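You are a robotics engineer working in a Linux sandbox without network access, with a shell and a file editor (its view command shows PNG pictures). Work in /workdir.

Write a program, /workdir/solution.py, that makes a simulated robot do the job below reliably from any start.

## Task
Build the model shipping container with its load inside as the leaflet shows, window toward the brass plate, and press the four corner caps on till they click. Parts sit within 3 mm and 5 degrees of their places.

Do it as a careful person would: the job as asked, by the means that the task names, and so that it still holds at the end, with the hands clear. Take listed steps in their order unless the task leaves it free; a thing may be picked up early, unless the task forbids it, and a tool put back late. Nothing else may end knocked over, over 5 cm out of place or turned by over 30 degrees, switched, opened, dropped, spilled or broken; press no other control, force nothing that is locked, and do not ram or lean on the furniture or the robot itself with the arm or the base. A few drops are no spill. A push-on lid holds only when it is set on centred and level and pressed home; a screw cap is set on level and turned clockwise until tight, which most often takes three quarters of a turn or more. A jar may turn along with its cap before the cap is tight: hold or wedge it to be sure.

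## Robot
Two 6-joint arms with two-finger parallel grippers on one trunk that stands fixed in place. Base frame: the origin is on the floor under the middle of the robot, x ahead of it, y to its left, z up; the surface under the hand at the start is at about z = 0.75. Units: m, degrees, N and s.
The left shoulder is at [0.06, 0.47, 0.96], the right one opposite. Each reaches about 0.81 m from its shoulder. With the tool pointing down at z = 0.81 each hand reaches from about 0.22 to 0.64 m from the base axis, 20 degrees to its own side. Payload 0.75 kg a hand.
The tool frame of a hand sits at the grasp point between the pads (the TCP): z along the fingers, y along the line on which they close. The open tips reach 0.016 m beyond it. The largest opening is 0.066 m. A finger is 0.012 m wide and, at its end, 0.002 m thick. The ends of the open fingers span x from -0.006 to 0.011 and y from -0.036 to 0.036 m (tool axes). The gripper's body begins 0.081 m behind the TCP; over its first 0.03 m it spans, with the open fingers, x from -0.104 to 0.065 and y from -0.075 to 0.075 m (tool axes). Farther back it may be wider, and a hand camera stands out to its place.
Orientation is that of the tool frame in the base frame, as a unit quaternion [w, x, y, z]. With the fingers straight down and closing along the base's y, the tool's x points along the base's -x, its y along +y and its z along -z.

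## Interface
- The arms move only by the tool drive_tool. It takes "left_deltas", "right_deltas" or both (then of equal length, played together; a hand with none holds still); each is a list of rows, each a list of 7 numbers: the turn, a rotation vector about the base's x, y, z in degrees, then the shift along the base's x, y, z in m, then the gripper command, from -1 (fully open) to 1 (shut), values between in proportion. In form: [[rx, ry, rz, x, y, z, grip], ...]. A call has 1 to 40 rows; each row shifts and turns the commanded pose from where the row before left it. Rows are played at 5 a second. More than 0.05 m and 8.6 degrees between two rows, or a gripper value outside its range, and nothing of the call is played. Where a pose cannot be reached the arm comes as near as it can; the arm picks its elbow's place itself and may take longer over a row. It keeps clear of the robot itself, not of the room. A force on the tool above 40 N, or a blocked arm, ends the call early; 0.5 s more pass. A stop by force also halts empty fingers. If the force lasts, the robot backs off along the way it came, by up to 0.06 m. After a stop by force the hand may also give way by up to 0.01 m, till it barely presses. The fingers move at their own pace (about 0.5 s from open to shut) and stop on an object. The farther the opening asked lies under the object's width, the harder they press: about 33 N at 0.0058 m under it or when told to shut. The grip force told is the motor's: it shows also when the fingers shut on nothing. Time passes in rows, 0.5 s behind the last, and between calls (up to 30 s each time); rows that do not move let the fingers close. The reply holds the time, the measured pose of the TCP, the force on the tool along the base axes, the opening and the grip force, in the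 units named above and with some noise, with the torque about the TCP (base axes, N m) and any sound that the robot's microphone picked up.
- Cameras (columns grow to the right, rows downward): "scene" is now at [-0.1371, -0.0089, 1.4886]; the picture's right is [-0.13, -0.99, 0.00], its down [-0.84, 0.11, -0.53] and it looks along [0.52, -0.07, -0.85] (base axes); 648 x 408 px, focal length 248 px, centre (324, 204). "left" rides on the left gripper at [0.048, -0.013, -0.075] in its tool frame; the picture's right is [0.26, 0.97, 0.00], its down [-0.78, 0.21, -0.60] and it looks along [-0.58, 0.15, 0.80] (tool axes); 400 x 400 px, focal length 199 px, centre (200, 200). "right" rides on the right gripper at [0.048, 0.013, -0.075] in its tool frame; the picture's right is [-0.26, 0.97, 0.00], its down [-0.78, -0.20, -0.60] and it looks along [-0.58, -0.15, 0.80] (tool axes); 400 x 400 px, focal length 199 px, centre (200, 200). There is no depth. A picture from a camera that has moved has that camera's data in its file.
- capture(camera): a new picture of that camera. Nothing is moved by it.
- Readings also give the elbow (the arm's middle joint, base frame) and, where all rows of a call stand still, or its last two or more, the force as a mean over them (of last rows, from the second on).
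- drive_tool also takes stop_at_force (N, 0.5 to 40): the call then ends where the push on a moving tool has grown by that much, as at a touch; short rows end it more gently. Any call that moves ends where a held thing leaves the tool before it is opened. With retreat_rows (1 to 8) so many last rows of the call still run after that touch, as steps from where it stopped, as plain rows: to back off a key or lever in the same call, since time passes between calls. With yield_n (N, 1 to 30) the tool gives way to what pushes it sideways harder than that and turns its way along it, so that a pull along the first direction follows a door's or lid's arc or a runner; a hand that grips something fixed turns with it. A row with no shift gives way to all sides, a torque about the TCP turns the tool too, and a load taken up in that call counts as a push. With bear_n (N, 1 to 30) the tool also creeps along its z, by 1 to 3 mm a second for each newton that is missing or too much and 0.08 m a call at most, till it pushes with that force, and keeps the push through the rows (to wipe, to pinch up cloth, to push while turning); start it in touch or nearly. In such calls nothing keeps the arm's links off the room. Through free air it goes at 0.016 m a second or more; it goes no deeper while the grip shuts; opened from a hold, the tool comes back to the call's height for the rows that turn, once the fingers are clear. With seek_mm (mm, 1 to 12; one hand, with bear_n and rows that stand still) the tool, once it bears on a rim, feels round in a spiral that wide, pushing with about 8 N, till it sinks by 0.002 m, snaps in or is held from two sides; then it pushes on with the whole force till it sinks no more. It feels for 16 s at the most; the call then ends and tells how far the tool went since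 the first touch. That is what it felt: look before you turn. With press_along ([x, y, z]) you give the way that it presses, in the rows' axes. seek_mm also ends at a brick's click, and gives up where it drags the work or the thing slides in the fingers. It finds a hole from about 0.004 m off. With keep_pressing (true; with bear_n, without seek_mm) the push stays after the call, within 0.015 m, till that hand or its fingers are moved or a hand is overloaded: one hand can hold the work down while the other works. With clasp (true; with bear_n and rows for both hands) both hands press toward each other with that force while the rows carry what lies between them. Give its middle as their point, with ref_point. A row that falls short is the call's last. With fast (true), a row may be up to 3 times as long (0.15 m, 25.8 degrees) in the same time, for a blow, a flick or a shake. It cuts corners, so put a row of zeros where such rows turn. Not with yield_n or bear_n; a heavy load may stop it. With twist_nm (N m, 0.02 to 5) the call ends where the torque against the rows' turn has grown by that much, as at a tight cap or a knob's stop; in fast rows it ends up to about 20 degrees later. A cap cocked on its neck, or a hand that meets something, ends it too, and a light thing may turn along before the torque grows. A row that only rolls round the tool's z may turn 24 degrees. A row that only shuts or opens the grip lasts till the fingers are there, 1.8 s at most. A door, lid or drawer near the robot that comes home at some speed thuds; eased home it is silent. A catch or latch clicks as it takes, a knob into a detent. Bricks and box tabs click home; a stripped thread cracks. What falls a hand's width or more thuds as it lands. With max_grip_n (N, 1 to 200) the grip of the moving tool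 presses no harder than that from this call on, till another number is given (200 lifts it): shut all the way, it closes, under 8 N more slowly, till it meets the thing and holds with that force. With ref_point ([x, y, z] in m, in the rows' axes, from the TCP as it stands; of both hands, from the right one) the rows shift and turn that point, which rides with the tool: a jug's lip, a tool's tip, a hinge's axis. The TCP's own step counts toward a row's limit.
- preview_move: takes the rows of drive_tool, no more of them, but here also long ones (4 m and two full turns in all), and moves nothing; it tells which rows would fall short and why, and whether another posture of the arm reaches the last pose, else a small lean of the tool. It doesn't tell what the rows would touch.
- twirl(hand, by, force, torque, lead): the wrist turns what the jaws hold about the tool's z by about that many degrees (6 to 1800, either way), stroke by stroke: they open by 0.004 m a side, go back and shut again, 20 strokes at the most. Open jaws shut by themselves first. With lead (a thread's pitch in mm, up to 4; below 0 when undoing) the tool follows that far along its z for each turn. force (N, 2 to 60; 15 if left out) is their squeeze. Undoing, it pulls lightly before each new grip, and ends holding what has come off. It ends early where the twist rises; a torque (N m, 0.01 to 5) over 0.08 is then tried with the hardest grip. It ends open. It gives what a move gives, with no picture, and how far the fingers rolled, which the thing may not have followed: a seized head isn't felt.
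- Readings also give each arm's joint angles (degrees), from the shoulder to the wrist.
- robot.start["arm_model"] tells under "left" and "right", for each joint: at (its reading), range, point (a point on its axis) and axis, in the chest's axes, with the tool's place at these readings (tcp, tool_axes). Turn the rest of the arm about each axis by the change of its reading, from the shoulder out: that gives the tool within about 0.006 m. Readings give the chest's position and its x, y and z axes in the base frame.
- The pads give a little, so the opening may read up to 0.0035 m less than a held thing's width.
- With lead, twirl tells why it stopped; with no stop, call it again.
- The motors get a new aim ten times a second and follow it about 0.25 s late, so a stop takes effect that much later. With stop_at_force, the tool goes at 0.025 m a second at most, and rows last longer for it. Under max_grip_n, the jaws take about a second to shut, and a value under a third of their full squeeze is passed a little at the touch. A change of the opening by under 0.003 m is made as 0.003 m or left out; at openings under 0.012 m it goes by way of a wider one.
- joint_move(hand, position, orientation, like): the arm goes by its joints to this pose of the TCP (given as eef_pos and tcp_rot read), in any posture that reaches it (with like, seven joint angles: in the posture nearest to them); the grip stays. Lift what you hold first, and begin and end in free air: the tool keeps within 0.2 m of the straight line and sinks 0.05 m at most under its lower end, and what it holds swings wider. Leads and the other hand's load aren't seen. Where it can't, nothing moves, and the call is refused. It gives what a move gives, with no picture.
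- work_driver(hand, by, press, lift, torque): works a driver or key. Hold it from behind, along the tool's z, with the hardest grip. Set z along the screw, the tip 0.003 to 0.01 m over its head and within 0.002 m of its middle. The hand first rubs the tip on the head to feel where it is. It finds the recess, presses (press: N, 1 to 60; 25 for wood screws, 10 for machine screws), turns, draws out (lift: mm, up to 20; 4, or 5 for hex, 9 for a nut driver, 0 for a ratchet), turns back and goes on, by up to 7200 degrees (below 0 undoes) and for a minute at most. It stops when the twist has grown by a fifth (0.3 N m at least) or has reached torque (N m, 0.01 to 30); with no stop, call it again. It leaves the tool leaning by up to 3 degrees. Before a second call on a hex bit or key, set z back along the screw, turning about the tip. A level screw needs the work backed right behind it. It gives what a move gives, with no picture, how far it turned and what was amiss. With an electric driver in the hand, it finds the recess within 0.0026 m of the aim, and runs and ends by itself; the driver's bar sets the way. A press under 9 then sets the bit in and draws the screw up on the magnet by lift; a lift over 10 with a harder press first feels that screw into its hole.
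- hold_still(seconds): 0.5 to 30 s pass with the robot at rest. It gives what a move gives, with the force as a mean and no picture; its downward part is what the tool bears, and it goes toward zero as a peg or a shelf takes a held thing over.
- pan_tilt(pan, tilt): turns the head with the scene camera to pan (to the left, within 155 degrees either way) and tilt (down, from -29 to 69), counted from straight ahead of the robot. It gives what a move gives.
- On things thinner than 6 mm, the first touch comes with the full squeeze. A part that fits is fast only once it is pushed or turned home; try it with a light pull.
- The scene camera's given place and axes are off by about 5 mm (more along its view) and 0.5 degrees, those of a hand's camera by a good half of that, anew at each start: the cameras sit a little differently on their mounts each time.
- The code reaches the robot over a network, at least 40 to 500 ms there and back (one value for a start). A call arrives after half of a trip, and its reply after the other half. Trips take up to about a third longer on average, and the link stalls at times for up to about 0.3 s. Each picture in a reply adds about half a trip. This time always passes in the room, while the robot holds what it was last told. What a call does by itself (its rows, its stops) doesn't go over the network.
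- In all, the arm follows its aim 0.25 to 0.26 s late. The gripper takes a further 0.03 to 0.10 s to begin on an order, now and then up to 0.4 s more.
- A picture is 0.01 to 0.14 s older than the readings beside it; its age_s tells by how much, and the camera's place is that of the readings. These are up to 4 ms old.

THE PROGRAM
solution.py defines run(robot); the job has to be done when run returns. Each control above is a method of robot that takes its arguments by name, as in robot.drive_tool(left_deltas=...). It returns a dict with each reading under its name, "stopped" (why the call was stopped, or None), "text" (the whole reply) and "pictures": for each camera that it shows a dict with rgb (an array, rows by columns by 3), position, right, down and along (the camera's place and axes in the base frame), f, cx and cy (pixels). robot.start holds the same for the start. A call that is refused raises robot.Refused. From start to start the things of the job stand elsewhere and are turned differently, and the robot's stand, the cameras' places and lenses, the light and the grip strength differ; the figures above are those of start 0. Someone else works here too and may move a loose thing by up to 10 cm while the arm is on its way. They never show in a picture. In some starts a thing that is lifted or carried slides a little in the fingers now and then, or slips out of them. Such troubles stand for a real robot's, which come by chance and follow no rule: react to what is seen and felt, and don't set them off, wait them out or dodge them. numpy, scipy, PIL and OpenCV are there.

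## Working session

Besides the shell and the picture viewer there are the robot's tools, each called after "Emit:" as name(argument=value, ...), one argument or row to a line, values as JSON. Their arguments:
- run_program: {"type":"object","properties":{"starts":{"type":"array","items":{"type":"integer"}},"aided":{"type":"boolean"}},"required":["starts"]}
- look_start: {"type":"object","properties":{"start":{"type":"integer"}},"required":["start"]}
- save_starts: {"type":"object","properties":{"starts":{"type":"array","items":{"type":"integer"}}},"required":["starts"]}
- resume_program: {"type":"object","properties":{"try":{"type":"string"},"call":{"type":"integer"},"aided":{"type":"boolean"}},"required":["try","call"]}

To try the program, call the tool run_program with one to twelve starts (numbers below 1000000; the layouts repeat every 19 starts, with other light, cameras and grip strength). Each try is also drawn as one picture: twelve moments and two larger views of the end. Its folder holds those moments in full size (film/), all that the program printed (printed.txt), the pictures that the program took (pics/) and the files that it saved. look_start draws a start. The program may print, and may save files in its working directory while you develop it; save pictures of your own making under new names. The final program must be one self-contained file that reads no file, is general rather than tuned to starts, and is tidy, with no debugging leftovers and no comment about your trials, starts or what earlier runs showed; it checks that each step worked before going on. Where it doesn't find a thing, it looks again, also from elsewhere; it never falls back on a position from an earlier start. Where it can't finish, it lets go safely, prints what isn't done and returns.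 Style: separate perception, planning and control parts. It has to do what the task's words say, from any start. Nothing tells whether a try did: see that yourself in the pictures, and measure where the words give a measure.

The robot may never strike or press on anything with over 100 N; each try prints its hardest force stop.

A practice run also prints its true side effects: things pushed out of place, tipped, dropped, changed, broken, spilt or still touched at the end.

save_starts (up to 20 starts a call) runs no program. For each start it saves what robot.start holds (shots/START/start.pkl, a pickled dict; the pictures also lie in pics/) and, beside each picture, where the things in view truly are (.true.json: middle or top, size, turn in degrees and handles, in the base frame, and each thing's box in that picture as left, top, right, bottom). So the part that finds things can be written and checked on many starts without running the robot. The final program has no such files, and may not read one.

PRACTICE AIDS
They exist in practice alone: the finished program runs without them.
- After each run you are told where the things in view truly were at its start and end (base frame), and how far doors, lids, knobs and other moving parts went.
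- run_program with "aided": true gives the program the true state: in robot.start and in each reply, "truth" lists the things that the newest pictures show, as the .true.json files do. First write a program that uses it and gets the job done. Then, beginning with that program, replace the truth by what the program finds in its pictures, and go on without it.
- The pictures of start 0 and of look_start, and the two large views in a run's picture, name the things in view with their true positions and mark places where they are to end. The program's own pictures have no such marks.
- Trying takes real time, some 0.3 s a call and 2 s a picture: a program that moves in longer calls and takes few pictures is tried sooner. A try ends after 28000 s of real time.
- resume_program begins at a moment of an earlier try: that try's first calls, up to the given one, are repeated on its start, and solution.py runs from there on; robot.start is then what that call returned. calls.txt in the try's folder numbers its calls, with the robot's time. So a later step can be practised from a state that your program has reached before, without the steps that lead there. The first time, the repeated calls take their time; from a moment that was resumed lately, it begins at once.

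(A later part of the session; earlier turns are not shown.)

Emit:
run_program(
  starts=[76,77,78,79,80,81,82,83,84,85,86,87],
  aided=true,
)

```text
start 76: the program ran to its end; ended at 2125 s after 765 calls; force stops 0; side effects: none; picture: runs/023_start76/film.png
truly, at the start (base frame, m): model plinth middle [0.552, -0.051, 0.811], turned -96.0 degrees; model pallet middle [0.372, 0.29, 0.77], turned -28.0 degrees; model pallet middle [0.356, 0.107, 0.766], turned 1.0 degrees; model pallet middle [0.437, -0.262, 0.77], turned -90.0 degrees; model fruit bin middle [0.345, 0.206, 0.778], turned -118.0 degrees; model fruit bin middle [0.437, -0.35, 0.778], turned -90.0 degrees; model marble block middle [0.463, -0.42, 0.785], turned -88.0 degrees; model drum middle [0.376, -0.243, 0.786], turned -4.0 degrees; corner post middle [0.458, 0.358, 0.804], turned -90.0 degrees; corner post middle [0.508, -0.453, 0.804], turned -90.0 degrees; corner post middle [0.458, 0.305, 0.804], turned -90.0 degrees; corner post middle [0.507, -0.383, 0.804], turned -90.0 degrees; long ribbed wall middle [0.607, -0.353, 0.796], turned -90.0 degrees; short ribbed wall middle [0.458, 0.17, 0.796], turned -90.0 degrees; door panel middle [0.507, -0.278, 0.796], turned -90.0 degrees; window panel middle [0.557, -0.353, 0.796], turned -90.0 degrees
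truly, at the end (base frame, m): model plinth middle [0.389, -0.04, 0.811], turned -73.0 degrees; model pallet middle [0.369, 0.021, 0.776], turned -73.0 degrees; model pallet middle [0.388, -0.041, 0.776], turned 17.0 degrees; model pallet middle [0.408, -0.101, 0.776], turned -73.0 degrees; model fruit bin middle [0.369, 0.022, 0.795], turned -73.0 degrees; model marble block middle [0.389, -0.041, 0.802], turned -73.0 degrees; corner post middle [0.463, -0.135, 0.815], turned -73.0 degrees; corner post middle [0.314, 0.055, 0.815], turned -163.0 degrees; corner post middle [0.381, -0.161, 0.815], turned -73.0 degrees; window panel middle [0.348, -0.053, 0.815], turned -73.0 degrees; container roof middle [0.389, -0.04, 0.869], turned -73.0 degrees; corner cap middle [0.314, 0.055, 0.87], turned -155.0 degrees; corner cap middle [0.381, -0.161, 0.87], turned 42.0 degrees; corner cap middle [0.463, -0.135, 0.87], turned 152.0 degrees; right model board middle [0.479, -0.354, 0.763], turned -90.0 degrees; left model board middle [0.478, 0.25, 0.763], turned -90.0 degrees
c177 Trouble: the right arm was stopped (stopped in row 7 (right hand): the held thing left the tool; the commanded pose is now the measured one).
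c765 The container is built.
calls 765 pics 204 clock 2125.1 cpu 114

start 77: the program ran to its end; ended at 1610 s after 737 calls; force stops 0; side effects: none; picture: runs/023_start77/film.png
truly, at the start (base frame, m): model plinth middle [0.491, -0.066, 0.811], turned 5.0 degrees; model pallet middle [0.404, 0.358, 0.77], turned 13.0 degrees; model pallet middle [0.352, 0.245, 0.77], turned 51.0 degrees; model pallet middle [0.453, -0.212, 0.768], turned 39.0 degrees; model fruit bin middle [0.307, 0.098, 0.766], turned -20.0 degrees; model fruit bin middle [0.438, -0.346, 0.778], turned -90.0 degrees; model marble block middle [0.438, -0.432, 0.785], turned -90.0 degrees; model drum middle [0.375, -0.279, 0.786], turned 145.0 degrees; corner post middle [0.458, 0.358, 0.804], turned -90.0 degrees; corner post middle [0.508, -0.45, 0.804], turned -90.0 degrees; corner post middle [0.458, 0.305, 0.804], turned -90.0 degrees; corner post middle [0.508, -0.38, 0.804], turned -90.0 degrees; long ribbed wall middle [0.608, -0.35, 0.796], turned -90.0 degrees; short ribbed wall middle [0.458, 0.17, 0.796], turned -90.0 degrees; door panel middle [0.508, -0.275, 0.796], turned -90.0 degrees; window panel middle [0.558, -0.35, 0.796], turned -90.0 degrees
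truly, at the end (base frame, m): model plinth middle [0.402, -0.044, 0.811], turned -10.0 degrees; corner post middle [0.298, 0.018, 0.815], turned 170.0 degrees; corner post middle [0.52, -0.022, 0.815], turned -100.0 degrees; corner post middle [0.283, -0.066, 0.815], turned 170.0 degrees; long ribbed wall middle [0.409, -0.001, 0.815], turned 170.0 degrees; short ribbed wall middle [0.29, -0.024, 0.815], turned -100.0 degrees; container roof middle [0.402, -0.044, 0.869], turned -10.0 degrees; corner cap middle [0.298, 0.018, 0.87], turned -157.0 degrees; corner cap middle [0.283, -0.066, 0.87], turned 8.0 degrees; corner cap middle [0.505, -0.106, 0.87], turned 78.0 degrees; corner cap middle [0.52, -0.021, 0.87], turned 92.0 degrees; right model board middle [0.476, -0.352, 0.763], turned -90.0 degrees; left model board middle [0.479, 0.25, 0.763], turned -90.0 degrees
c737 The container is built.
calls 737 pics 188 clock 1610.4 cpu 89

start 78: the program ran to its end; ended at 2291 s after 837 calls; force stops 0; side effects: none; picture: runs/023_start78/film.png
truly, at the start (base frame, m): model plinth middle [0.5, 0.018, 0.811], turned 22.0 degrees; model pallet middle [0.367, 0.463, 0.768], turned -59.0 degrees; model pallet middle [0.333, 0.296, 0.77], turned -171.0 degrees; model pallet middle [0.425, -0.163, 0.77], turned -78.0 degrees; model fruit bin middle [0.558, 0.255, 0.778], turned -175.0 degrees; model fruit bin middle [0.438, -0.246, 0.778], turned -90.0 degrees; model marble block middle [0.441, -0.304, 0.785], turned 98.0 degrees; model drum middle [0.36, -0.158, 0.786], turned -90.0 degrees; corner post middle [0.425, 0.443, 0.804], turned -83.0 degrees; corner post middle [0.508, -0.35, 0.804], turned -90.0 degrees; corner post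 middle [0.432, 0.39, 0.804], turned -83.0 degrees; corner post middle [0.508, -0.28, 0.804], turned -90.0 degrees; long ribbed wall middle [0.608, -0.25, 0.796], turned -90.0 degrees; short ribbed wall middle [0.449, 0.256, 0.796], turned -83.0 degrees; door panel middle [0.508, -0.175, 0.796], turned -90.0 degrees; window panel middle [0.558, -0.25, 0.796], turned -90.0 degrees
truly, at the end (base frame, m): model plinth middle [0.395, -0.018, 0.811], turned 0.0 degrees; corner post middle [0.283, 0.025, 0.815], turned 180.0 degrees; corner post middle [0.282, -0.06, 0.815], turned 0.0 degrees; short ribbed wall middle [0.282, -0.018, 0.815], turned -90.0 degrees; container roof middle [0.395, -0.017, 0.869], turned 0.0 degrees; corner cap middle [0.508, 0.025, 0.87], turned 97.0 degrees; corner cap middle [0.282, 0.025, 0.87], turned -125.0 degrees; corner cap middle [0.282, -0.061, 0.87], turned 66.0 degrees; corner cap middle [0.508, -0.061, 0.87], turned -170.0 degrees; left model board middle [0.459, 0.338, 0.763], turned -83.0 degrees; right model board middle [0.481, -0.25, 0.763], turned -90.0 degrees
c180 Trouble: the left arm was stopped (stopped in row 24 (left hand): the held thing left the tool; the commanded pose is now the measured one).
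c340 Trying again, as the drum is caught on something.
c837 The container is built.
calls 837 pics 217 clock 2290.4 cpu 117

start 79: the program ran to its end; ended at 1759 s after 769 calls; force stops 0; side effects: none; picture: runs/023_start79/film.png
truly, at the start (base frame, m): model plinth middle [0.462, -0.141, 0.811], turned -85.0 degrees; model pallet middle [0.346, 0.258, 0.77], turned -123.0 degrees; model pallet middle [0.328, 0.154, 0.77], turned -90.0 degrees; model pallet middle [0.396, -0.346, 0.77], turned -94.0 degrees; model fruit bin middle [0.313, 0.085, 0.778], turned 88.0 degrees; model fruit bin middle [0.379, -0.422, 0.778], turned 73.0 degrees; model marble block middle [0.396, -0.491, 0.785], turned 24.0 degrees; model drum middle [0.331, -0.339, 0.786], turned -153.0 degrees; corner post middle [0.408, 0.258, 0.804], turned -90.0 degrees; corner post middle [0.451, -0.543, 0.804], turned -94.0 degrees; corner post middle [0.408, 0.205, 0.804], turned -90.0 degrees; corner post middle [0.457, -0.473, 0.804], turned -94.0 degrees; long ribbed wall middle [0.559, -0.451, 0.796], turned -94.0 degrees; short ribbed wall middle [0.408, 0.07, 0.796], turned -90.0 degrees; door panel middle [0.464, -0.369, 0.796], turned -94.0 degrees; window panel middle [0.509, -0.447, 0.796], turned -94.0 degrees
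truly, at the end (base frame, m): model plinth middle [0.339, -0.136, 0.811], turned -77.0 degrees; model pallet middle [0.338, -0.136, 0.776], turned 103.0 degrees; model pallet middle [0.324, -0.074, 0.776], turned -77.0 degrees; model pallet middle [0.353, -0.199, 0.776], turned -77.0 degrees; model fruit bin middle [0.324, -0.074, 0.795], turned 103.0 degrees; model marble block middle [0.338, -0.137, 0.802], turned 13.0 degrees; corner post middle [0.355, -0.017, 0.815], turned -167.0 degrees; corner post middle [0.322, -0.256, 0.815], turned -77.0 degrees; corner post middle [0.271, -0.036, 0.815], turned -167.0 degrees; corner post middle [0.405, -0.236, 0.815], turned -77.0 degrees; short ribbed wall middle [0.313, -0.026, 0.815], turned 13.0 degrees; door panel middle [0.363, -0.246, 0.815], turned -167.0 degrees; window panel middle [0.296, -0.146, 0.815], turned -77.0 degrees; container roof middle [0.338, -0.136, 0.869], turned -77.0 degrees; corner cap middle [0.271, -0.036, 0.87], turned 94.0 degrees; corner cap middle [0.322, -0.256, 0.87], turned -27.0 degrees
c769 The container is built.
calls 769 pics 198 clock 1758.9 cpu 101

start 80: the program ran to its end; ended at 1898 s after 771 calls; force stops 0; side effects: none; picture: runs/023_start80/film.png
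truly, at the start (base frame, m): model plinth middle [0.512, -0.059, 0.811], turned -95.0 degrees; model pallet middle [0.413, 0.346, 0.77], turned 84.0 degrees; model pallet middle [0.524, 0.139, 0.77], turned 122.0 degrees; model pallet middle [0.438, -0.258, 0.77], turned -90.0 degrees; model fruit bin middle [0.345, 0.151, 0.778], turned -77.0 degrees; model fruit bin middle [0.438, -0.346, 0.778], turned -90.0 degrees; model marble block middle [0.438, -0.432, 0.785], turned -90.0 degrees; model drum middle [0.279, -0.245, 0.768], turned -87.0 degrees; corner post middle [0.463, 0.358, 0.804], turned -94.0 degrees; corner post middle [0.508, -0.45, 0.804], turned -90.0 degrees; corner post middle [0.46, 0.306, 0.804], turned -94.0 degrees; corner post middle [0.508, -0.38, 0.804], turned -90.0 degrees; long ribbed wall middle [0.608, -0.35, 0.796], turned -90.0 degrees; short ribbed wall middle [0.451, 0.171, 0.796], turned -94.0 degrees; door panel middle [0.508, -0.275, 0.796], turned -90.0 degrees; window panel middle [0.558, -0.35, 0.796], turned -90.0 degrees
truly, at the end (base frame, m): model plinth middle [0.39, -0.043, 0.811], turned -89.0 degrees; model pallet middle [0.389, -0.043, 0.776], turned 1.0 degrees; model pallet middle [0.388, 0.021, 0.776], turned 91.0 degrees; model pallet middle [0.392, -0.107, 0.776], turned 1.0 degrees; model fruit bin middle [0.389, 0.02, 0.795], turned 1.0 degrees; model marble block middle [0.39, -0.043, 0.802], turned 1.0 degrees; model drum middle [0.392, -0.107, 0.803], turned -134.0 degrees; corner post middle [0.344, 0.069, 0.815], turned -179.0 degrees; corner post middle [0.35, -0.157, 0.815], turned 1.0 degrees; window panel middle [0.347, -0.044, 0.815], turned -89.0 degrees; container roof middle [0.389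, -0.043, 0.869], turned 91.0 degrees; corner cap middle [0.43, 0.071, 0.87], turned -30.0 degrees; corner cap middle [0.436, -0.155, 0.87], turned 116.0 degrees; corner cap middle [0.344, 0.069, 0.87], turned 84.0 degrees; corner cap middle [0.35, -0.157, 0.87], turned -22.0 degrees; right model board middle [0.48, -0.35, 0.763], turned -90.0 degrees
c771 The container is built.
calls 771 pics 202 clock 1898.2 cpu 113

start 81: the program ran to its end; ended at 1859 s after 750 calls; force stops 0; side effects: none; picture: runs/023_start81/film.png
truly, at the start (base frame, m): model plinth middle [0.443, -0.156, 0.811], turned -18.0 degrees; model pallet middle [0.309, 0.227, 0.77], turned 147.0 degrees; model pallet middle [0.287, 0.124, 0.77], turned 173.0 degrees; model pallet middle [0.414, -0.377, 0.77], turned -100.0 degrees; model fruit bin middle [0.361, 0.022, 0.778], turned 27.0 degrees; model fruit bin middle [0.395, -0.449, 0.778], turned -89.0 degrees; model marble block middle [0.417, -0.557, 0.785], turned -143.0 degrees; model drum middle [0.242, -0.334, 0.768], turned -91.0 degrees; corner post middle [0.421, 0.239, 0.804], turned -93.0 degrees; corner post middle [0.467, -0.551, 0.804], turned -89.0 degrees; corner post middle [0.418, 0.186, 0.804], turned -93.0 degrees; corner post middle [0.466, -0.481, 0.804], turned -89.0 degrees; long ribbed wall middle [0.565, -0.45, 0.796], turned -89.0 degrees; short ribbed wall middle [0.41, 0.051, 0.796], turned -93.0 degrees; door panel middle [0.464, -0.376, 0.796], turned -89.0 degrees; window panel middle [0.515, -0.451, 0.796], turned -89.0 degrees
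truly, at the end (base frame, m): model plinth middle [0.348, -0.078, 0.811], turned -20.0 degrees; corner post middle [0.256, 0.0, 0.815], turned 160.0 degrees; corner post middle [0.469, -0.076, 0.815], turned -20.0 degrees; corner post middle [0.227, -0.08, 0.815], turned 161.0 degrees; long ribbed wall middle [0.363, -0.038, 0.815], turned 160.0 degrees; short ribbed wall middle [0.241, -0.04, 0.815], turned -110.0 degrees; container roof middle [0.348, -0.078, 0.869], turned -20.0 degrees; corner cap middle [0.256, 0.0, 0.87], turned 156.0 degrees; corner cap middle [0.469, -0.076, 0.87], turned 92.0 degrees; corner cap middle [0.44, -0.157, 0.87], turned -84.0 degrees; corner cap middle [0.227, -0.081, 0.87], turned 26.0 degrees; right model board middle [0.438, -0.451, 0.763], turned -89.0 degrees
c750 The container is built.
calls 750 pics 199 clock 1858.6 cpu 130

start 82: the program ran to its end; ended at 2731 s after 1049 calls; force stops 0; side effects: none; picture: runs/023_start82/film.png
truly, at the start (base frame, m): model plinth middle [0.464, -0.118, 0.811], turned 2.0 degrees; model pallet middle [0.322, 0.263, 0.77], turned 52.0 degrees; model pallet middle [0.329, 0.168, 0.77], turned -76.0 degrees; model pallet middle [0.367, -0.31, 0.766], turned -89.0 degrees; model fruit bin middle [0.309, 0.074, 0.778], turned -176.0 degrees; model fruit bin middle [0.406, -0.423, 0.778], turned -163.0 degrees; model marble block middle [0.388, -0.532, 0.785], turned -90.0 degrees; model drum middle [0.282, -0.344, 0.786], turned -157.0 degrees; corner post middle [0.419, 0.254, 0.804], turned -90.0 degrees; corner post middle [0.458, -0.55, 0.804], turned -90.0 degrees; corner post middle [0.42, 0.201, 0.804], turned -90.0 degrees; corner post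 middle [0.458, -0.48, 0.804], turned -90.0 degrees; long ribbed wall middle [0.558, -0.45, 0.796], turned -90.0 degrees; short ribbed wall middle [0.42, 0.066, 0.796], turned -90.0 degrees; door panel middle [0.458, -0.375, 0.796], turned -90.0 degrees; window panel middle [0.508, -0.45, 0.796], turned -90.0 degrees
truly, at the end (base frame, m): model plinth middle [0.357, -0.062, 0.811], turned -32.0 degrees; corner post middle [0.238, -0.039, 0.815], turned 149.0 degrees; corner post middle [0.431, -0.158, 0.815], turned -32.0 degrees; corner post middle [0.476, -0.084, 0.815], turned 148.0 degrees; corner post middle [0.283, 0.033, 0.815], turned -32.0 degrees; long ribbed wall middle [0.38, -0.026, 0.815], turned -31.0 degrees; short ribbed wall middle [0.261, -0.003, 0.815], turned -122.0 degrees; window panel middle [0.334, -0.099, 0.815], turned 148.0 degrees; container roof middle [0.357, -0.062, 0.869], turned 148.0 degrees; corner cap middle [0.283, 0.034, 0.87], turned -142.0 degrees; corner cap middle [0.431, -0.158, 0.87], turned 47.0 degrees; corner cap middle [0.238, -0.04, 0.87], turned 124.0 degrees; corner cap middle [0.476, -0.085, 0.87], turned -168.0 degrees; right model board middle [0.429, -0.45, 0.763], turned -90.0 degrees; left model board middle [0.45, 0.172, 0.763], turned -96.0 degrees
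c333 Trouble: the right arm was stopped (stopped in row 8 (right hand): the held thing left the tool; the commanded pose is now the measured one).
c452 Trouble: the left arm was stopped (stopped in row 9 (left hand): the held thing left the tool; the commanded pose is now the measured one).
c910 Trouble: the right arm was stopped (stopped in row 7 (right hand): the held thing left the tool; the commanded pose is now the measured one).
c1049 The container is built.
calls 1049 pics 309 clock 2731.3 cpu 167

start 83: the program ran to its end; ended at 2090 s after 792 calls; force stops 0; side effects: none; picture: runs/023_start83/film.png
truly, at the start (base frame, m): model plinth middle [0.491, -0.009, 0.811], turned -4.0 degrees; model pallet middle [0.34, 0.338, 0.767], turned -99.0 degrees; model pallet middle [0.404, 0.218, 0.77], turned -76.0 degrees; model pallet middle [0.438, -0.258, 0.77], turned -90.0 degrees; model fruit bin middle [0.311, 0.133, 0.772], turned 66.0 degrees; model fruit bin middle [0.438, -0.346, 0.778], turned -90.0 degrees; model marble block middle [0.442, -0.408, 0.785], turned 113.0 degrees; model drum middle [0.278, -0.279, 0.768], turned 87.0 degrees; corner post middle [0.479, 0.35, 0.804], turned -95.0 degrees; corner post middle [0.508, -0.45, 0.804], turned -90.0 degrees; corner post middle [0.475, 0.297, 0.804], turned -95.0 degrees; corner post middle [0.508, -0.38, 0.804], turned -90.0 degrees; long ribbed wall middle [0.608, -0.35, 0.796], turned -90.0 degrees; short ribbed wall middle [0.464, 0.162, 0.796], turned -95.0 degrees; door panel middle [0.508, -0.275, 0.796], turned -90.0 degrees; window panel middle [0.558, -0.35, 0.796], turned -90.0 degrees
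truly, at the end (base frame, m): model plinth middle [0.403, -0.062, 0.811], turned -25.0 degrees; corner post middle [0.282, -0.054, 0.815], turned -115.0 degrees; corner post middle [0.523, -0.071, 0.815], turned -25.0 degrees; corner post middle [0.318, 0.023, 0.815], turned -115.0 degrees; corner post middle [0.488, -0.148, 0.815], turned -25.0 degrees; long ribbed wall middle [0.421, -0.024, 0.815], turned 155.0 degrees; short ribbed wall middle [0.3, -0.016, 0.815], turned -115.0 degrees; window panel middle [0.385, -0.102, 0.815], turned 155.0 degrees; container roof middle [0.402, -0.062, 0.869], turned -25.0 degrees; corner cap middle [0.318, 0.024, 0.87], turned -105.0 degrees; corner cap middle [0.282, -0.055, 0.87], turned 4.0 degrees; corner cap middle [0.523, -0.07, 0.87], turned 153.0 degrees; corner cap middle [0.487, -0.149, 0.87], turned 124.0 degrees; right model board middle [0.479, -0.35, 0.763], turned -90.0 degrees; left model board middle [0.491, 0.24, 0.763], turned -95.0 degrees
c792 The container is built.
calls 792 pics 207 clock 2089.8 cpu 123

start 84: the program ran to its end; ended at 1911 s after 795 calls; force stops 0; side effects: none; picture: runs/023_start84/film.png
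truly, at the start (base frame, m): model plinth middle [0.501, -0.056, 0.811], turned 14.0 degrees; model pallet middle [0.325, 0.355, 0.77], turned 15.0 degrees; model pallet middle [0.364, 0.249, 0.77], turned -88.0 degrees; model pallet middle [0.438, -0.275, 0.77], turned 176.0 degrees; model fruit bin middle [0.339, 0.118, 0.778], turned -10.0 degrees; model fruit bin middle [0.438, -0.346, 0.778], turned -90.0 degrees; model marble block middle [0.438, -0.432, 0.785], turned -90.0 degrees; model drum middle [0.285, -0.397, 0.768], turned -87.0 degrees; corner post middle [0.441, 0.355, 0.804], turned -88.0 degrees; corner post middle [0.508, -0.45, 0.804], turned -90.0 degrees; corner post middle [0.442, 0.302, 0.804], turned -88.0 degrees; corner post middle [0.508, -0.38, 0.804], turned -90.0 degrees; long ribbed wall middle [0.608, -0.35, 0.796], turned -90.0 degrees; short ribbed wall middle [0.446, 0.167, 0.796], turned -88.0 degrees; door panel middle [0.508, -0.275, 0.796], turned -90.0 degrees; window panel middle [0.558, -0.35, 0.796], turned -90.0 degrees
truly, at the end (base frame, m): model plinth middle [0.405, -0.061, 0.811], turned -22.0 degrees; corner post middle [0.316, 0.02, 0.815], turned -112.0 degrees; corner post middle [0.526, -0.064, 0.815], turned -22.0 degrees; corner post middle [0.284, -0.059, 0.815], turned -112.0 degrees; corner post middle [0.494, -0.143, 0.815], turned -21.0 degrees; long ribbed wall middle [0.421, -0.022, 0.815], turned 158.0 degrees; short ribbed wall middle [0.3, -0.019, 0.815], turned -112.0 degrees; window panel middle [0.389, -0.101, 0.815], turned 158.0 degrees; container roof middle [0.405, -0.062, 0.869], turned 158.0 degrees; corner cap middle [0.316, 0.021, 0.87], turned -106.0 degrees; corner cap middle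 [0.526, -0.063, 0.87], turned -172.0 degrees; corner cap middle [0.284, -0.059, 0.87], turned 143.0 degrees; corner cap middle [0.494, -0.143, 0.87], turned -96.0 degrees; right model board middle [0.48, -0.35, 0.763], turned -90.0 degrees; left model board middle [0.464, 0.248, 0.763], turned -88.0 degrees
c795 The container is built.
calls 795 pics 206 clock 1910.9 cpu 121

start 85: the program ran to its end; ended at 2059 s after 800 calls; force stops 0; side effects: none; picture: runs/023_start85/film.png
truly, at the start (base frame, m): model plinth middle [0.493, -0.15, 0.811], turned -90.0 degrees; model pallet middle [0.35, 0.234, 0.77], turned -25.0 degrees; model pallet middle [0.378, 0.154, 0.77], turned -90.0 degrees; model pallet middle [0.318, -0.31, 0.766], turned 114.0 degrees; model fruit bin middle [0.318, 0.055, 0.775], turned 37.0 degrees; model fruit bin middle [0.425, -0.465, 0.778], turned 92.0 degrees; model marble block middle [0.432, -0.554, 0.785], turned 27.0 degrees; model drum middle [0.375, -0.386, 0.786], turned -93.0 degrees; corner post middle [0.458, 0.258, 0.804], turned -90.0 degrees; corner post middle [0.508, -0.55, 0.804], turned -90.0 degrees; corner post middle [0.458, 0.205, 0.804], turned -90.0 degrees; corner post middle [0.508, -0.48, 0.804], turned -90.0 degrees; long ribbed wall middle [0.608, -0.45, 0.796], turned -90.0 degrees; short ribbed wall middle [0.458, 0.07, 0.796], turned -90.0 degrees; door panel middle [0.508, -0.375, 0.796], turned -90.0 degrees; window panel middle [0.558, -0.45, 0.796], turned -90.0 degrees
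truly, at the end (base frame, m): model plinth middle [0.357, -0.133, 0.811], turned -89.0 degrees; model pallet middle [0.357, -0.132, 0.776], turned -179.0 degrees; model pallet middle [0.357, -0.069, 0.776], turned 1.0 degrees; model pallet middle [0.358, -0.197, 0.776], turned 91.0 degrees; model fruit bin middle [0.357, -0.07, 0.795], turned 91.0 degrees; model marble block middle [0.357, -0.132, 0.802], turned 91.0 degrees; model drum middle [0.357, -0.198, 0.803], turned -68.0 degrees; corner post middle [0.402, -0.245, 0.815], turned -89.0 degrees; corner post middle [0.314, -0.021, 0.815], turned -180.0 degrees; corner post middle [0.316, -0.246, 0.815], turned -90.0 degrees; door panel middle [0.359, -0.245, 0.815], turned -179.0 degrees; window panel middle [0.314, -0.133, 0.815], turned -89.0 degrees; container roof middle [0.357, -0.132, 0.869], turned -89.0 degrees; corner cap middle [0.313, -0.02, 0.87], turned 44.0 degrees; corner cap middle [0.402, -0.245, 0.87], turned -143.0 degrees; corner cap middle [0.316, -0.246, 0.87], turned -139.0 degrees
c193 Trouble: the fingers missed the pallet.
c800 The container is built.
calls 800 pics 210 clock 2058.8 cpu 125

start 86: the program ran to its end; ended at 2045 s after 771 calls; force stops 0; side effects: none; picture: runs/023_start86/film.png
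truly, at the start (base frame, m): model plinth middle [0.505, 0.055, 0.811], turned -97.0 degrees; model pallet middle [0.335, 0.431, 0.769], turned 66.0 degrees; model pallet middle [0.356, 0.335, 0.77], turned -23.0 degrees; model pallet middle [0.434, -0.154, 0.77], turned -88.0 degrees; model fruit bin middle [0.571, 0.268, 0.778], turned 83.0 degrees; model fruit bin middle [0.456, -0.253, 0.778], turned 93.0 degrees; model marble block middle [0.462, -0.33, 0.785], turned -60.0 degrees; model drum middle [0.354, -0.218, 0.786], turned -125.0 degrees; corner post middle [0.469, 0.457, 0.804], turned -91.0 degrees; corner post middle [0.512, -0.343, 0.804], turned -88.0 degrees; corner post middle [0.468, 0.404, 0.804], turned -91.0 degrees; corner post middle [0.509, -0.273, 0.804], turned -88.0 degrees; long ribbed wall middle [0.608, -0.239, 0.796], turned -88.0 degrees; short ribbed wall middle [0.467, 0.269, 0.796], turned -91.0 degrees; door panel middle [0.505, -0.168, 0.796], turned -88.0 degrees; window panel middle [0.558, -0.241, 0.796], turned -88.0 degrees
truly, at the end (base frame, m): model plinth middle [0.36, 0.026, 0.811], turned -97.0 degrees; model pallet middle [0.36, 0.026, 0.776], turned -97.0 degrees; model pallet middle [0.368, 0.089, 0.776], turned -98.0 degrees; model pallet middle [0.352, -0.037, 0.776], turned -7.0 degrees; model fruit bin middle [0.368, 0.09, 0.795], turned 172.0 degrees; model marble block middle [0.36, 0.026, 0.802], turned -7.0 degrees; model drum middle [0.352, -0.037, 0.803], turned -104.0 degrees; corner post middle [0.332, 0.143, 0.815], turned 173.0 degrees; corner post middle [0.303, -0.08, 0.815], turned -7.0 degrees; window panel middle [0.317, 0.032, 0.815], turned -97.0 degrees; container roof middle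 [0.361, 0.025, 0.869], turned 83.0 degrees; corner cap middle [0.417, 0.133, 0.87], turned 93.0 degrees; corner cap middle [0.388, -0.092, 0.87], turned 96.0 degrees; corner cap middle [0.332, 0.144, 0.87], turned 100.0 degrees; corner cap middle [0.303, -0.08, 0.87], turned 83.0 degrees; left model board middle [0.488, 0.349, 0.763], turned -91.0 degrees
c217 Trouble: the right arm was stopped (stopped in row 14 (right hand): the held thing left the tool; the commanded pose is now the measured one).
c771 The container is built.
calls 771 pics 192 clock 2044.5 cpu 96

start 87: the program ran to its end; ended at 1795 s after 795 calls; force stops 0; side effects: none; picture: runs/023_start87/film.png
truly, at the start (base frame, m): model plinth middle [0.526, -0.05, 0.811], turned 57.0 degrees; model pallet middle [0.359, 0.374, 0.77], turned -2.0 degrees; model pallet middle [0.378, 0.254, 0.77], turned -90.0 degrees; model pallet middle [0.422, -0.267, 0.77], turned -89.0 degrees; model fruit bin middle [0.313, 0.107, 0.772], turned -49.0 degrees; model fruit bin middle [0.423, -0.355, 0.778], turned -89.0 degrees; model marble block middle [0.425, -0.441, 0.785], turned -89.0 degrees; model drum middle [0.344, -0.288, 0.786], turned 109.0 degrees; corner post middle [0.458, 0.358, 0.804], turned -90.0 degrees; corner post middle [0.495, -0.458, 0.804], turned -89.0 degrees; corner post middle [0.458, 0.305, 0.804], turned -90.0 degrees; corner post middle [0.494, -0.388, 0.804], turned -89.0 degrees; long ribbed wall middle [0.593, -0.356, 0.796], turned -89.0 degrees; short ribbed wall middle [0.458, 0.17, 0.796], turned -90.0 degrees; door panel middle [0.492, -0.283, 0.796], turned -89.0 degrees; window panel middle [0.543, -0.357, 0.796], turned -89.0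 degrees
truly, at the end (base frame, m): model plinth middle [0.364, -0.001, 0.811], turned -1.0 degrees; corner post middle [0.478, 0.04, 0.815], turned 89.0 degrees; corner post middle [0.251, -0.043, 0.815], turned -91.0 degrees; corner post middle [0.252, 0.043, 0.815], turned -91.0 degrees; long ribbed wall middle [0.365, 0.042, 0.815], turned 179.0 degrees; short ribbed wall middle [0.251, 0.0, 0.815], turned -91.0 degrees; container roof middle [0.364, -0.002, 0.869], turned -1.0 degrees; corner cap middle [0.478, 0.04, 0.87], turned -27.0 degrees; corner cap middle [0.251, -0.043, 0.87], turned 98.0 degrees; corner cap middle [0.477, -0.046, 0.87], turned -97.0 degrees; corner cap middle [0.252, 0.043, 0.87], turned -116.0 degrees; right model board middle [0.466, -0.358, 0.763], turned -89.0 degrees; left model board middle [0.479, 0.251, 0.763], turned -90.0 degrees
c89 While sliding the plinth, the model has been moved.
c795 The container is built.
calls 795 pics 194 clock 1794.7 cpu 91
```

```bash
cd /workdir && cat fin.py && python3 fin.py 023; grep -l TRACE runs/023*/log.txt
```

```text
"""fin.py batch : last true pose of each part against the plinth (aided runs)"""
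import glob,sys
from rp import *
def rel(x,p):
    a=np.radians(p['yaw']); d=np.array(x['centre'])-p['centre']; c,s=np.cos(a),np.sin(a)
    return np.array([c*d[0]+s*d[1],-s*d[0]+c*d[1],d[2]])*1e3
NOM={'pallet':[(-64,0),(0,0),(64,0)],'bin':[(-64,0)],'marble':[(0,0)],'drum':[(64,0)],'post':[(x,y) for x in(-113,113) for y in(-43,43)],'short':[(-113,0)],'long':[(0,43)],'door':[(113,0)],'window':[(0,-43)],'roof':[(0,0)],'cap':[(x,y) for x in(-113,113) for y in(-43,43)]}
for d in sorted(glob.glob(f'runs/{sys.argv[1]}_*')):
    S=stream(d[5:]); last={}; P=None
    for c,ctl,kw,r,t in S:
        for x in t or []:
            if 'plinth' in x['name']: P=x
        for x in t or []:
            k=[k for k in NOM if k in x['name']]
            if k and P:
                k=k[0]; q=rel(x,P); n=min(NOM[k],key=lambda n:np.hypot(*(q[:2]-n))); e=q[:2]-n
                z0={'pallet':-35,'bin':-16 if q[2]<0 else 13,'marble':-9,'drum':-8,'roof':58,'cap':59}.get(k,4)
                if np.hypot(*e)<8 and abs(q[2]-z0)<6:
                    yaw=(x['yaw']-P['yaw']+45)%90-45 if k not in('cap','drum') else 0; last[k,n,z0]=(np.hypot(*e),q[2]-z0,yaw,min(x['tilt'],180-x['tilt']),c)
    out={}
    for (k,n,z),v in last.items(): out.setdefault(k,[]).append(np.abs(v[:4]))
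    print(d[5:],len(last),' '.join('%s %s'%(k,'/'.join('%.1f'%u for u in np.max(v,0))) for k,v in out.items()))
023_start76 15 pallet 1.4/0.0/0.0/0.0 bin 1.5/1.0/0.0/0.0 marble 1.0/0.0/0.0/0.0 drum 0.8/0.0/0.0/0.0 post 1.0/0.0/0.0/0.0 short 1.4/0.0/0.0/0.0 long 0.4/0.0/0.0/0.0 window 0.4/0.0/0.0/0.0 door 0.1/0.0/0.0/0.0
023_start77 15 pallet 1.3/0.0/0.0/0.0 bin 0.1/1.0/0.0/0.0 marble 0.0/0.0/0.0/0.0 drum 1.0/0.0/0.0/0.0 post 1.0/0.0/0.0/0.0 short 0.8/0.0/0.0/0.0 long 0.8/0.0/0.0/0.0 window 0.6/0.0/0.0/0.0 door 0.5/0.0/0.0/0.0
023_start78 15 pallet 1.0/0.0/0.0/0.0 bin 1.0/1.0/0.0/0.0 marble 1.4/0.0/0.0/0.0 drum 0.0/0.0/0.0/0.0 post 1.0/0.0/0.0/0.0 short 0.0/0.0/0.0/0.0 long 0.0/0.0/0.0/0.0 window 0.0/0.0/0.0/0.0 door 0.0/0.0/0.0/0.0
023_start79 15 pallet 1.0/0.0/0.0/0.0 bin 0.7/1.0/0.0/0.0 marble 1.4/0.0/0.0/0.0 drum 0.8/0.0/0.0/0.0 post 1.4/0.0/0.0/0.0 short 0.6/0.0/0.0/0.0 long 1.1/0.0/0.0/0.0 window 1.1/0.0/0.0/0.0 door 1.4/0.0/0.0/0.0
023_start80 15 pallet 1.0/0.0/0.0/0.0 bin 1.0/1.0/0.0/0.0 marble 0.0/0.0/0.0/0.0 drum 0.9/0.0/0.0/0.0 post 1.6/0.0/0.0/0.0 short 1.0/0.0/0.0/0.0 long 0.2/0.0/0.0/0.0 window 0.2/0.0/0.0/0.0 door 1.0/0.0/0.0/0.0
023_start81 15 pallet 1.0/0.0/0.0/0.0 bin 0.9/1.0/0.0/0.0 marble 1.0/0.0/0.0/0.0 drum 1.2/0.0/0.0/0.0 post 1.2/0.0/1.0/0.0 short 1.0/0.0/0.0/0.0 long 0.5/0.0/0.0/0.0 window 0.7/0.0/0.0/0.0 door 0.7/0.0/0.0/0.0
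023_start82 15 pallet 0.3/0.0/1.0/0.0 bin 0.7/1.0/0.0/0.0 marble 0.0/0.0/0.0/0.0 drum 0.3/0.0/0.0/0.0 post 1.7/0.0/1.0/0.0 short 0.9/0.0/0.0/0.0 long 0.5/0.0/1.0/0.0 window 0.6/0.0/0.0/0.0 door 0.9/0.0/0.0/0.0
023_start83 15 pallet 1.0/0.0/1.0/0.0 bin 2.0/1.0/1.0/0.0 marble 0.0/0.0/0.0/0.0 drum 2.2/0.0/0.0/0.0 post 1.9/0.0/0.0/0.0 short 1.9/0.0/0.0/0.0 long 1.0/0.0/0.0/0.0 window 1.0/0.0/0.0/0.0 door 0.9/0.0/0.0/0.0
023_start84 15 pallet 1.2/0.0/0.0/0.0 bin 1.2/1.0/0.0/0.0 marble 1.0/0.0/0.0/0.0 drum 1.3/0.0/0.0/0.0 post 1.2/0.0/1.0/0.0 short 0.4/0.0/0.0/0.0 long 0.9/0.0/0.0/0.0 window 0.2/0.0/0.0/0.0 door 0.4/0.0/0.0/0.0
023_start85 15 pallet 1.1/0.0/0.0/0.0 bin 1.5/1.0/0.0/0.0 marble 1.0/0.0/0.0/0.0 drum 1.5/0.0/0.0/0.0 post 2.1/0.0/1.0/0.0 short 2.0/0.0/0.0/0.0 long 1.0/0.0/0.0/0.0 window 0.8/0.0/0.0/0.0 door 1.0/0.0/0.0/0.0
023_start86 15 pallet 0.6/0.0/1.0/0.0 bin 1.3/1.0/1.0/0.0 marble 0.0/0.0/0.0/0.0 drum 0.6/0.0/0.0/0.0 post 1.1/0.0/0.0/0.0 short 1.2/0.0/1.0/0.0 long 0.8/0.0/0.0/0.0 window 0.8/0.0/0.0/0.0 door 1.2/0.0/0.0/0.0
023_start87 15 pallet 0.9/0.0/0.0/0.0 bin 1.5/1.0/0.0/0.0 marble 0.0/0.0/0.0/0.0 drum 0.1/0.0/0.0/0.0 post 1.2/0.0/0.0/0.0 short 1.0/0.0/0.0/0.0 long 0.2/0.0/0.0/0.0 window 0.8/0.0/0.0/0.0 door 0.0/0.0/0.0/0.0
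```

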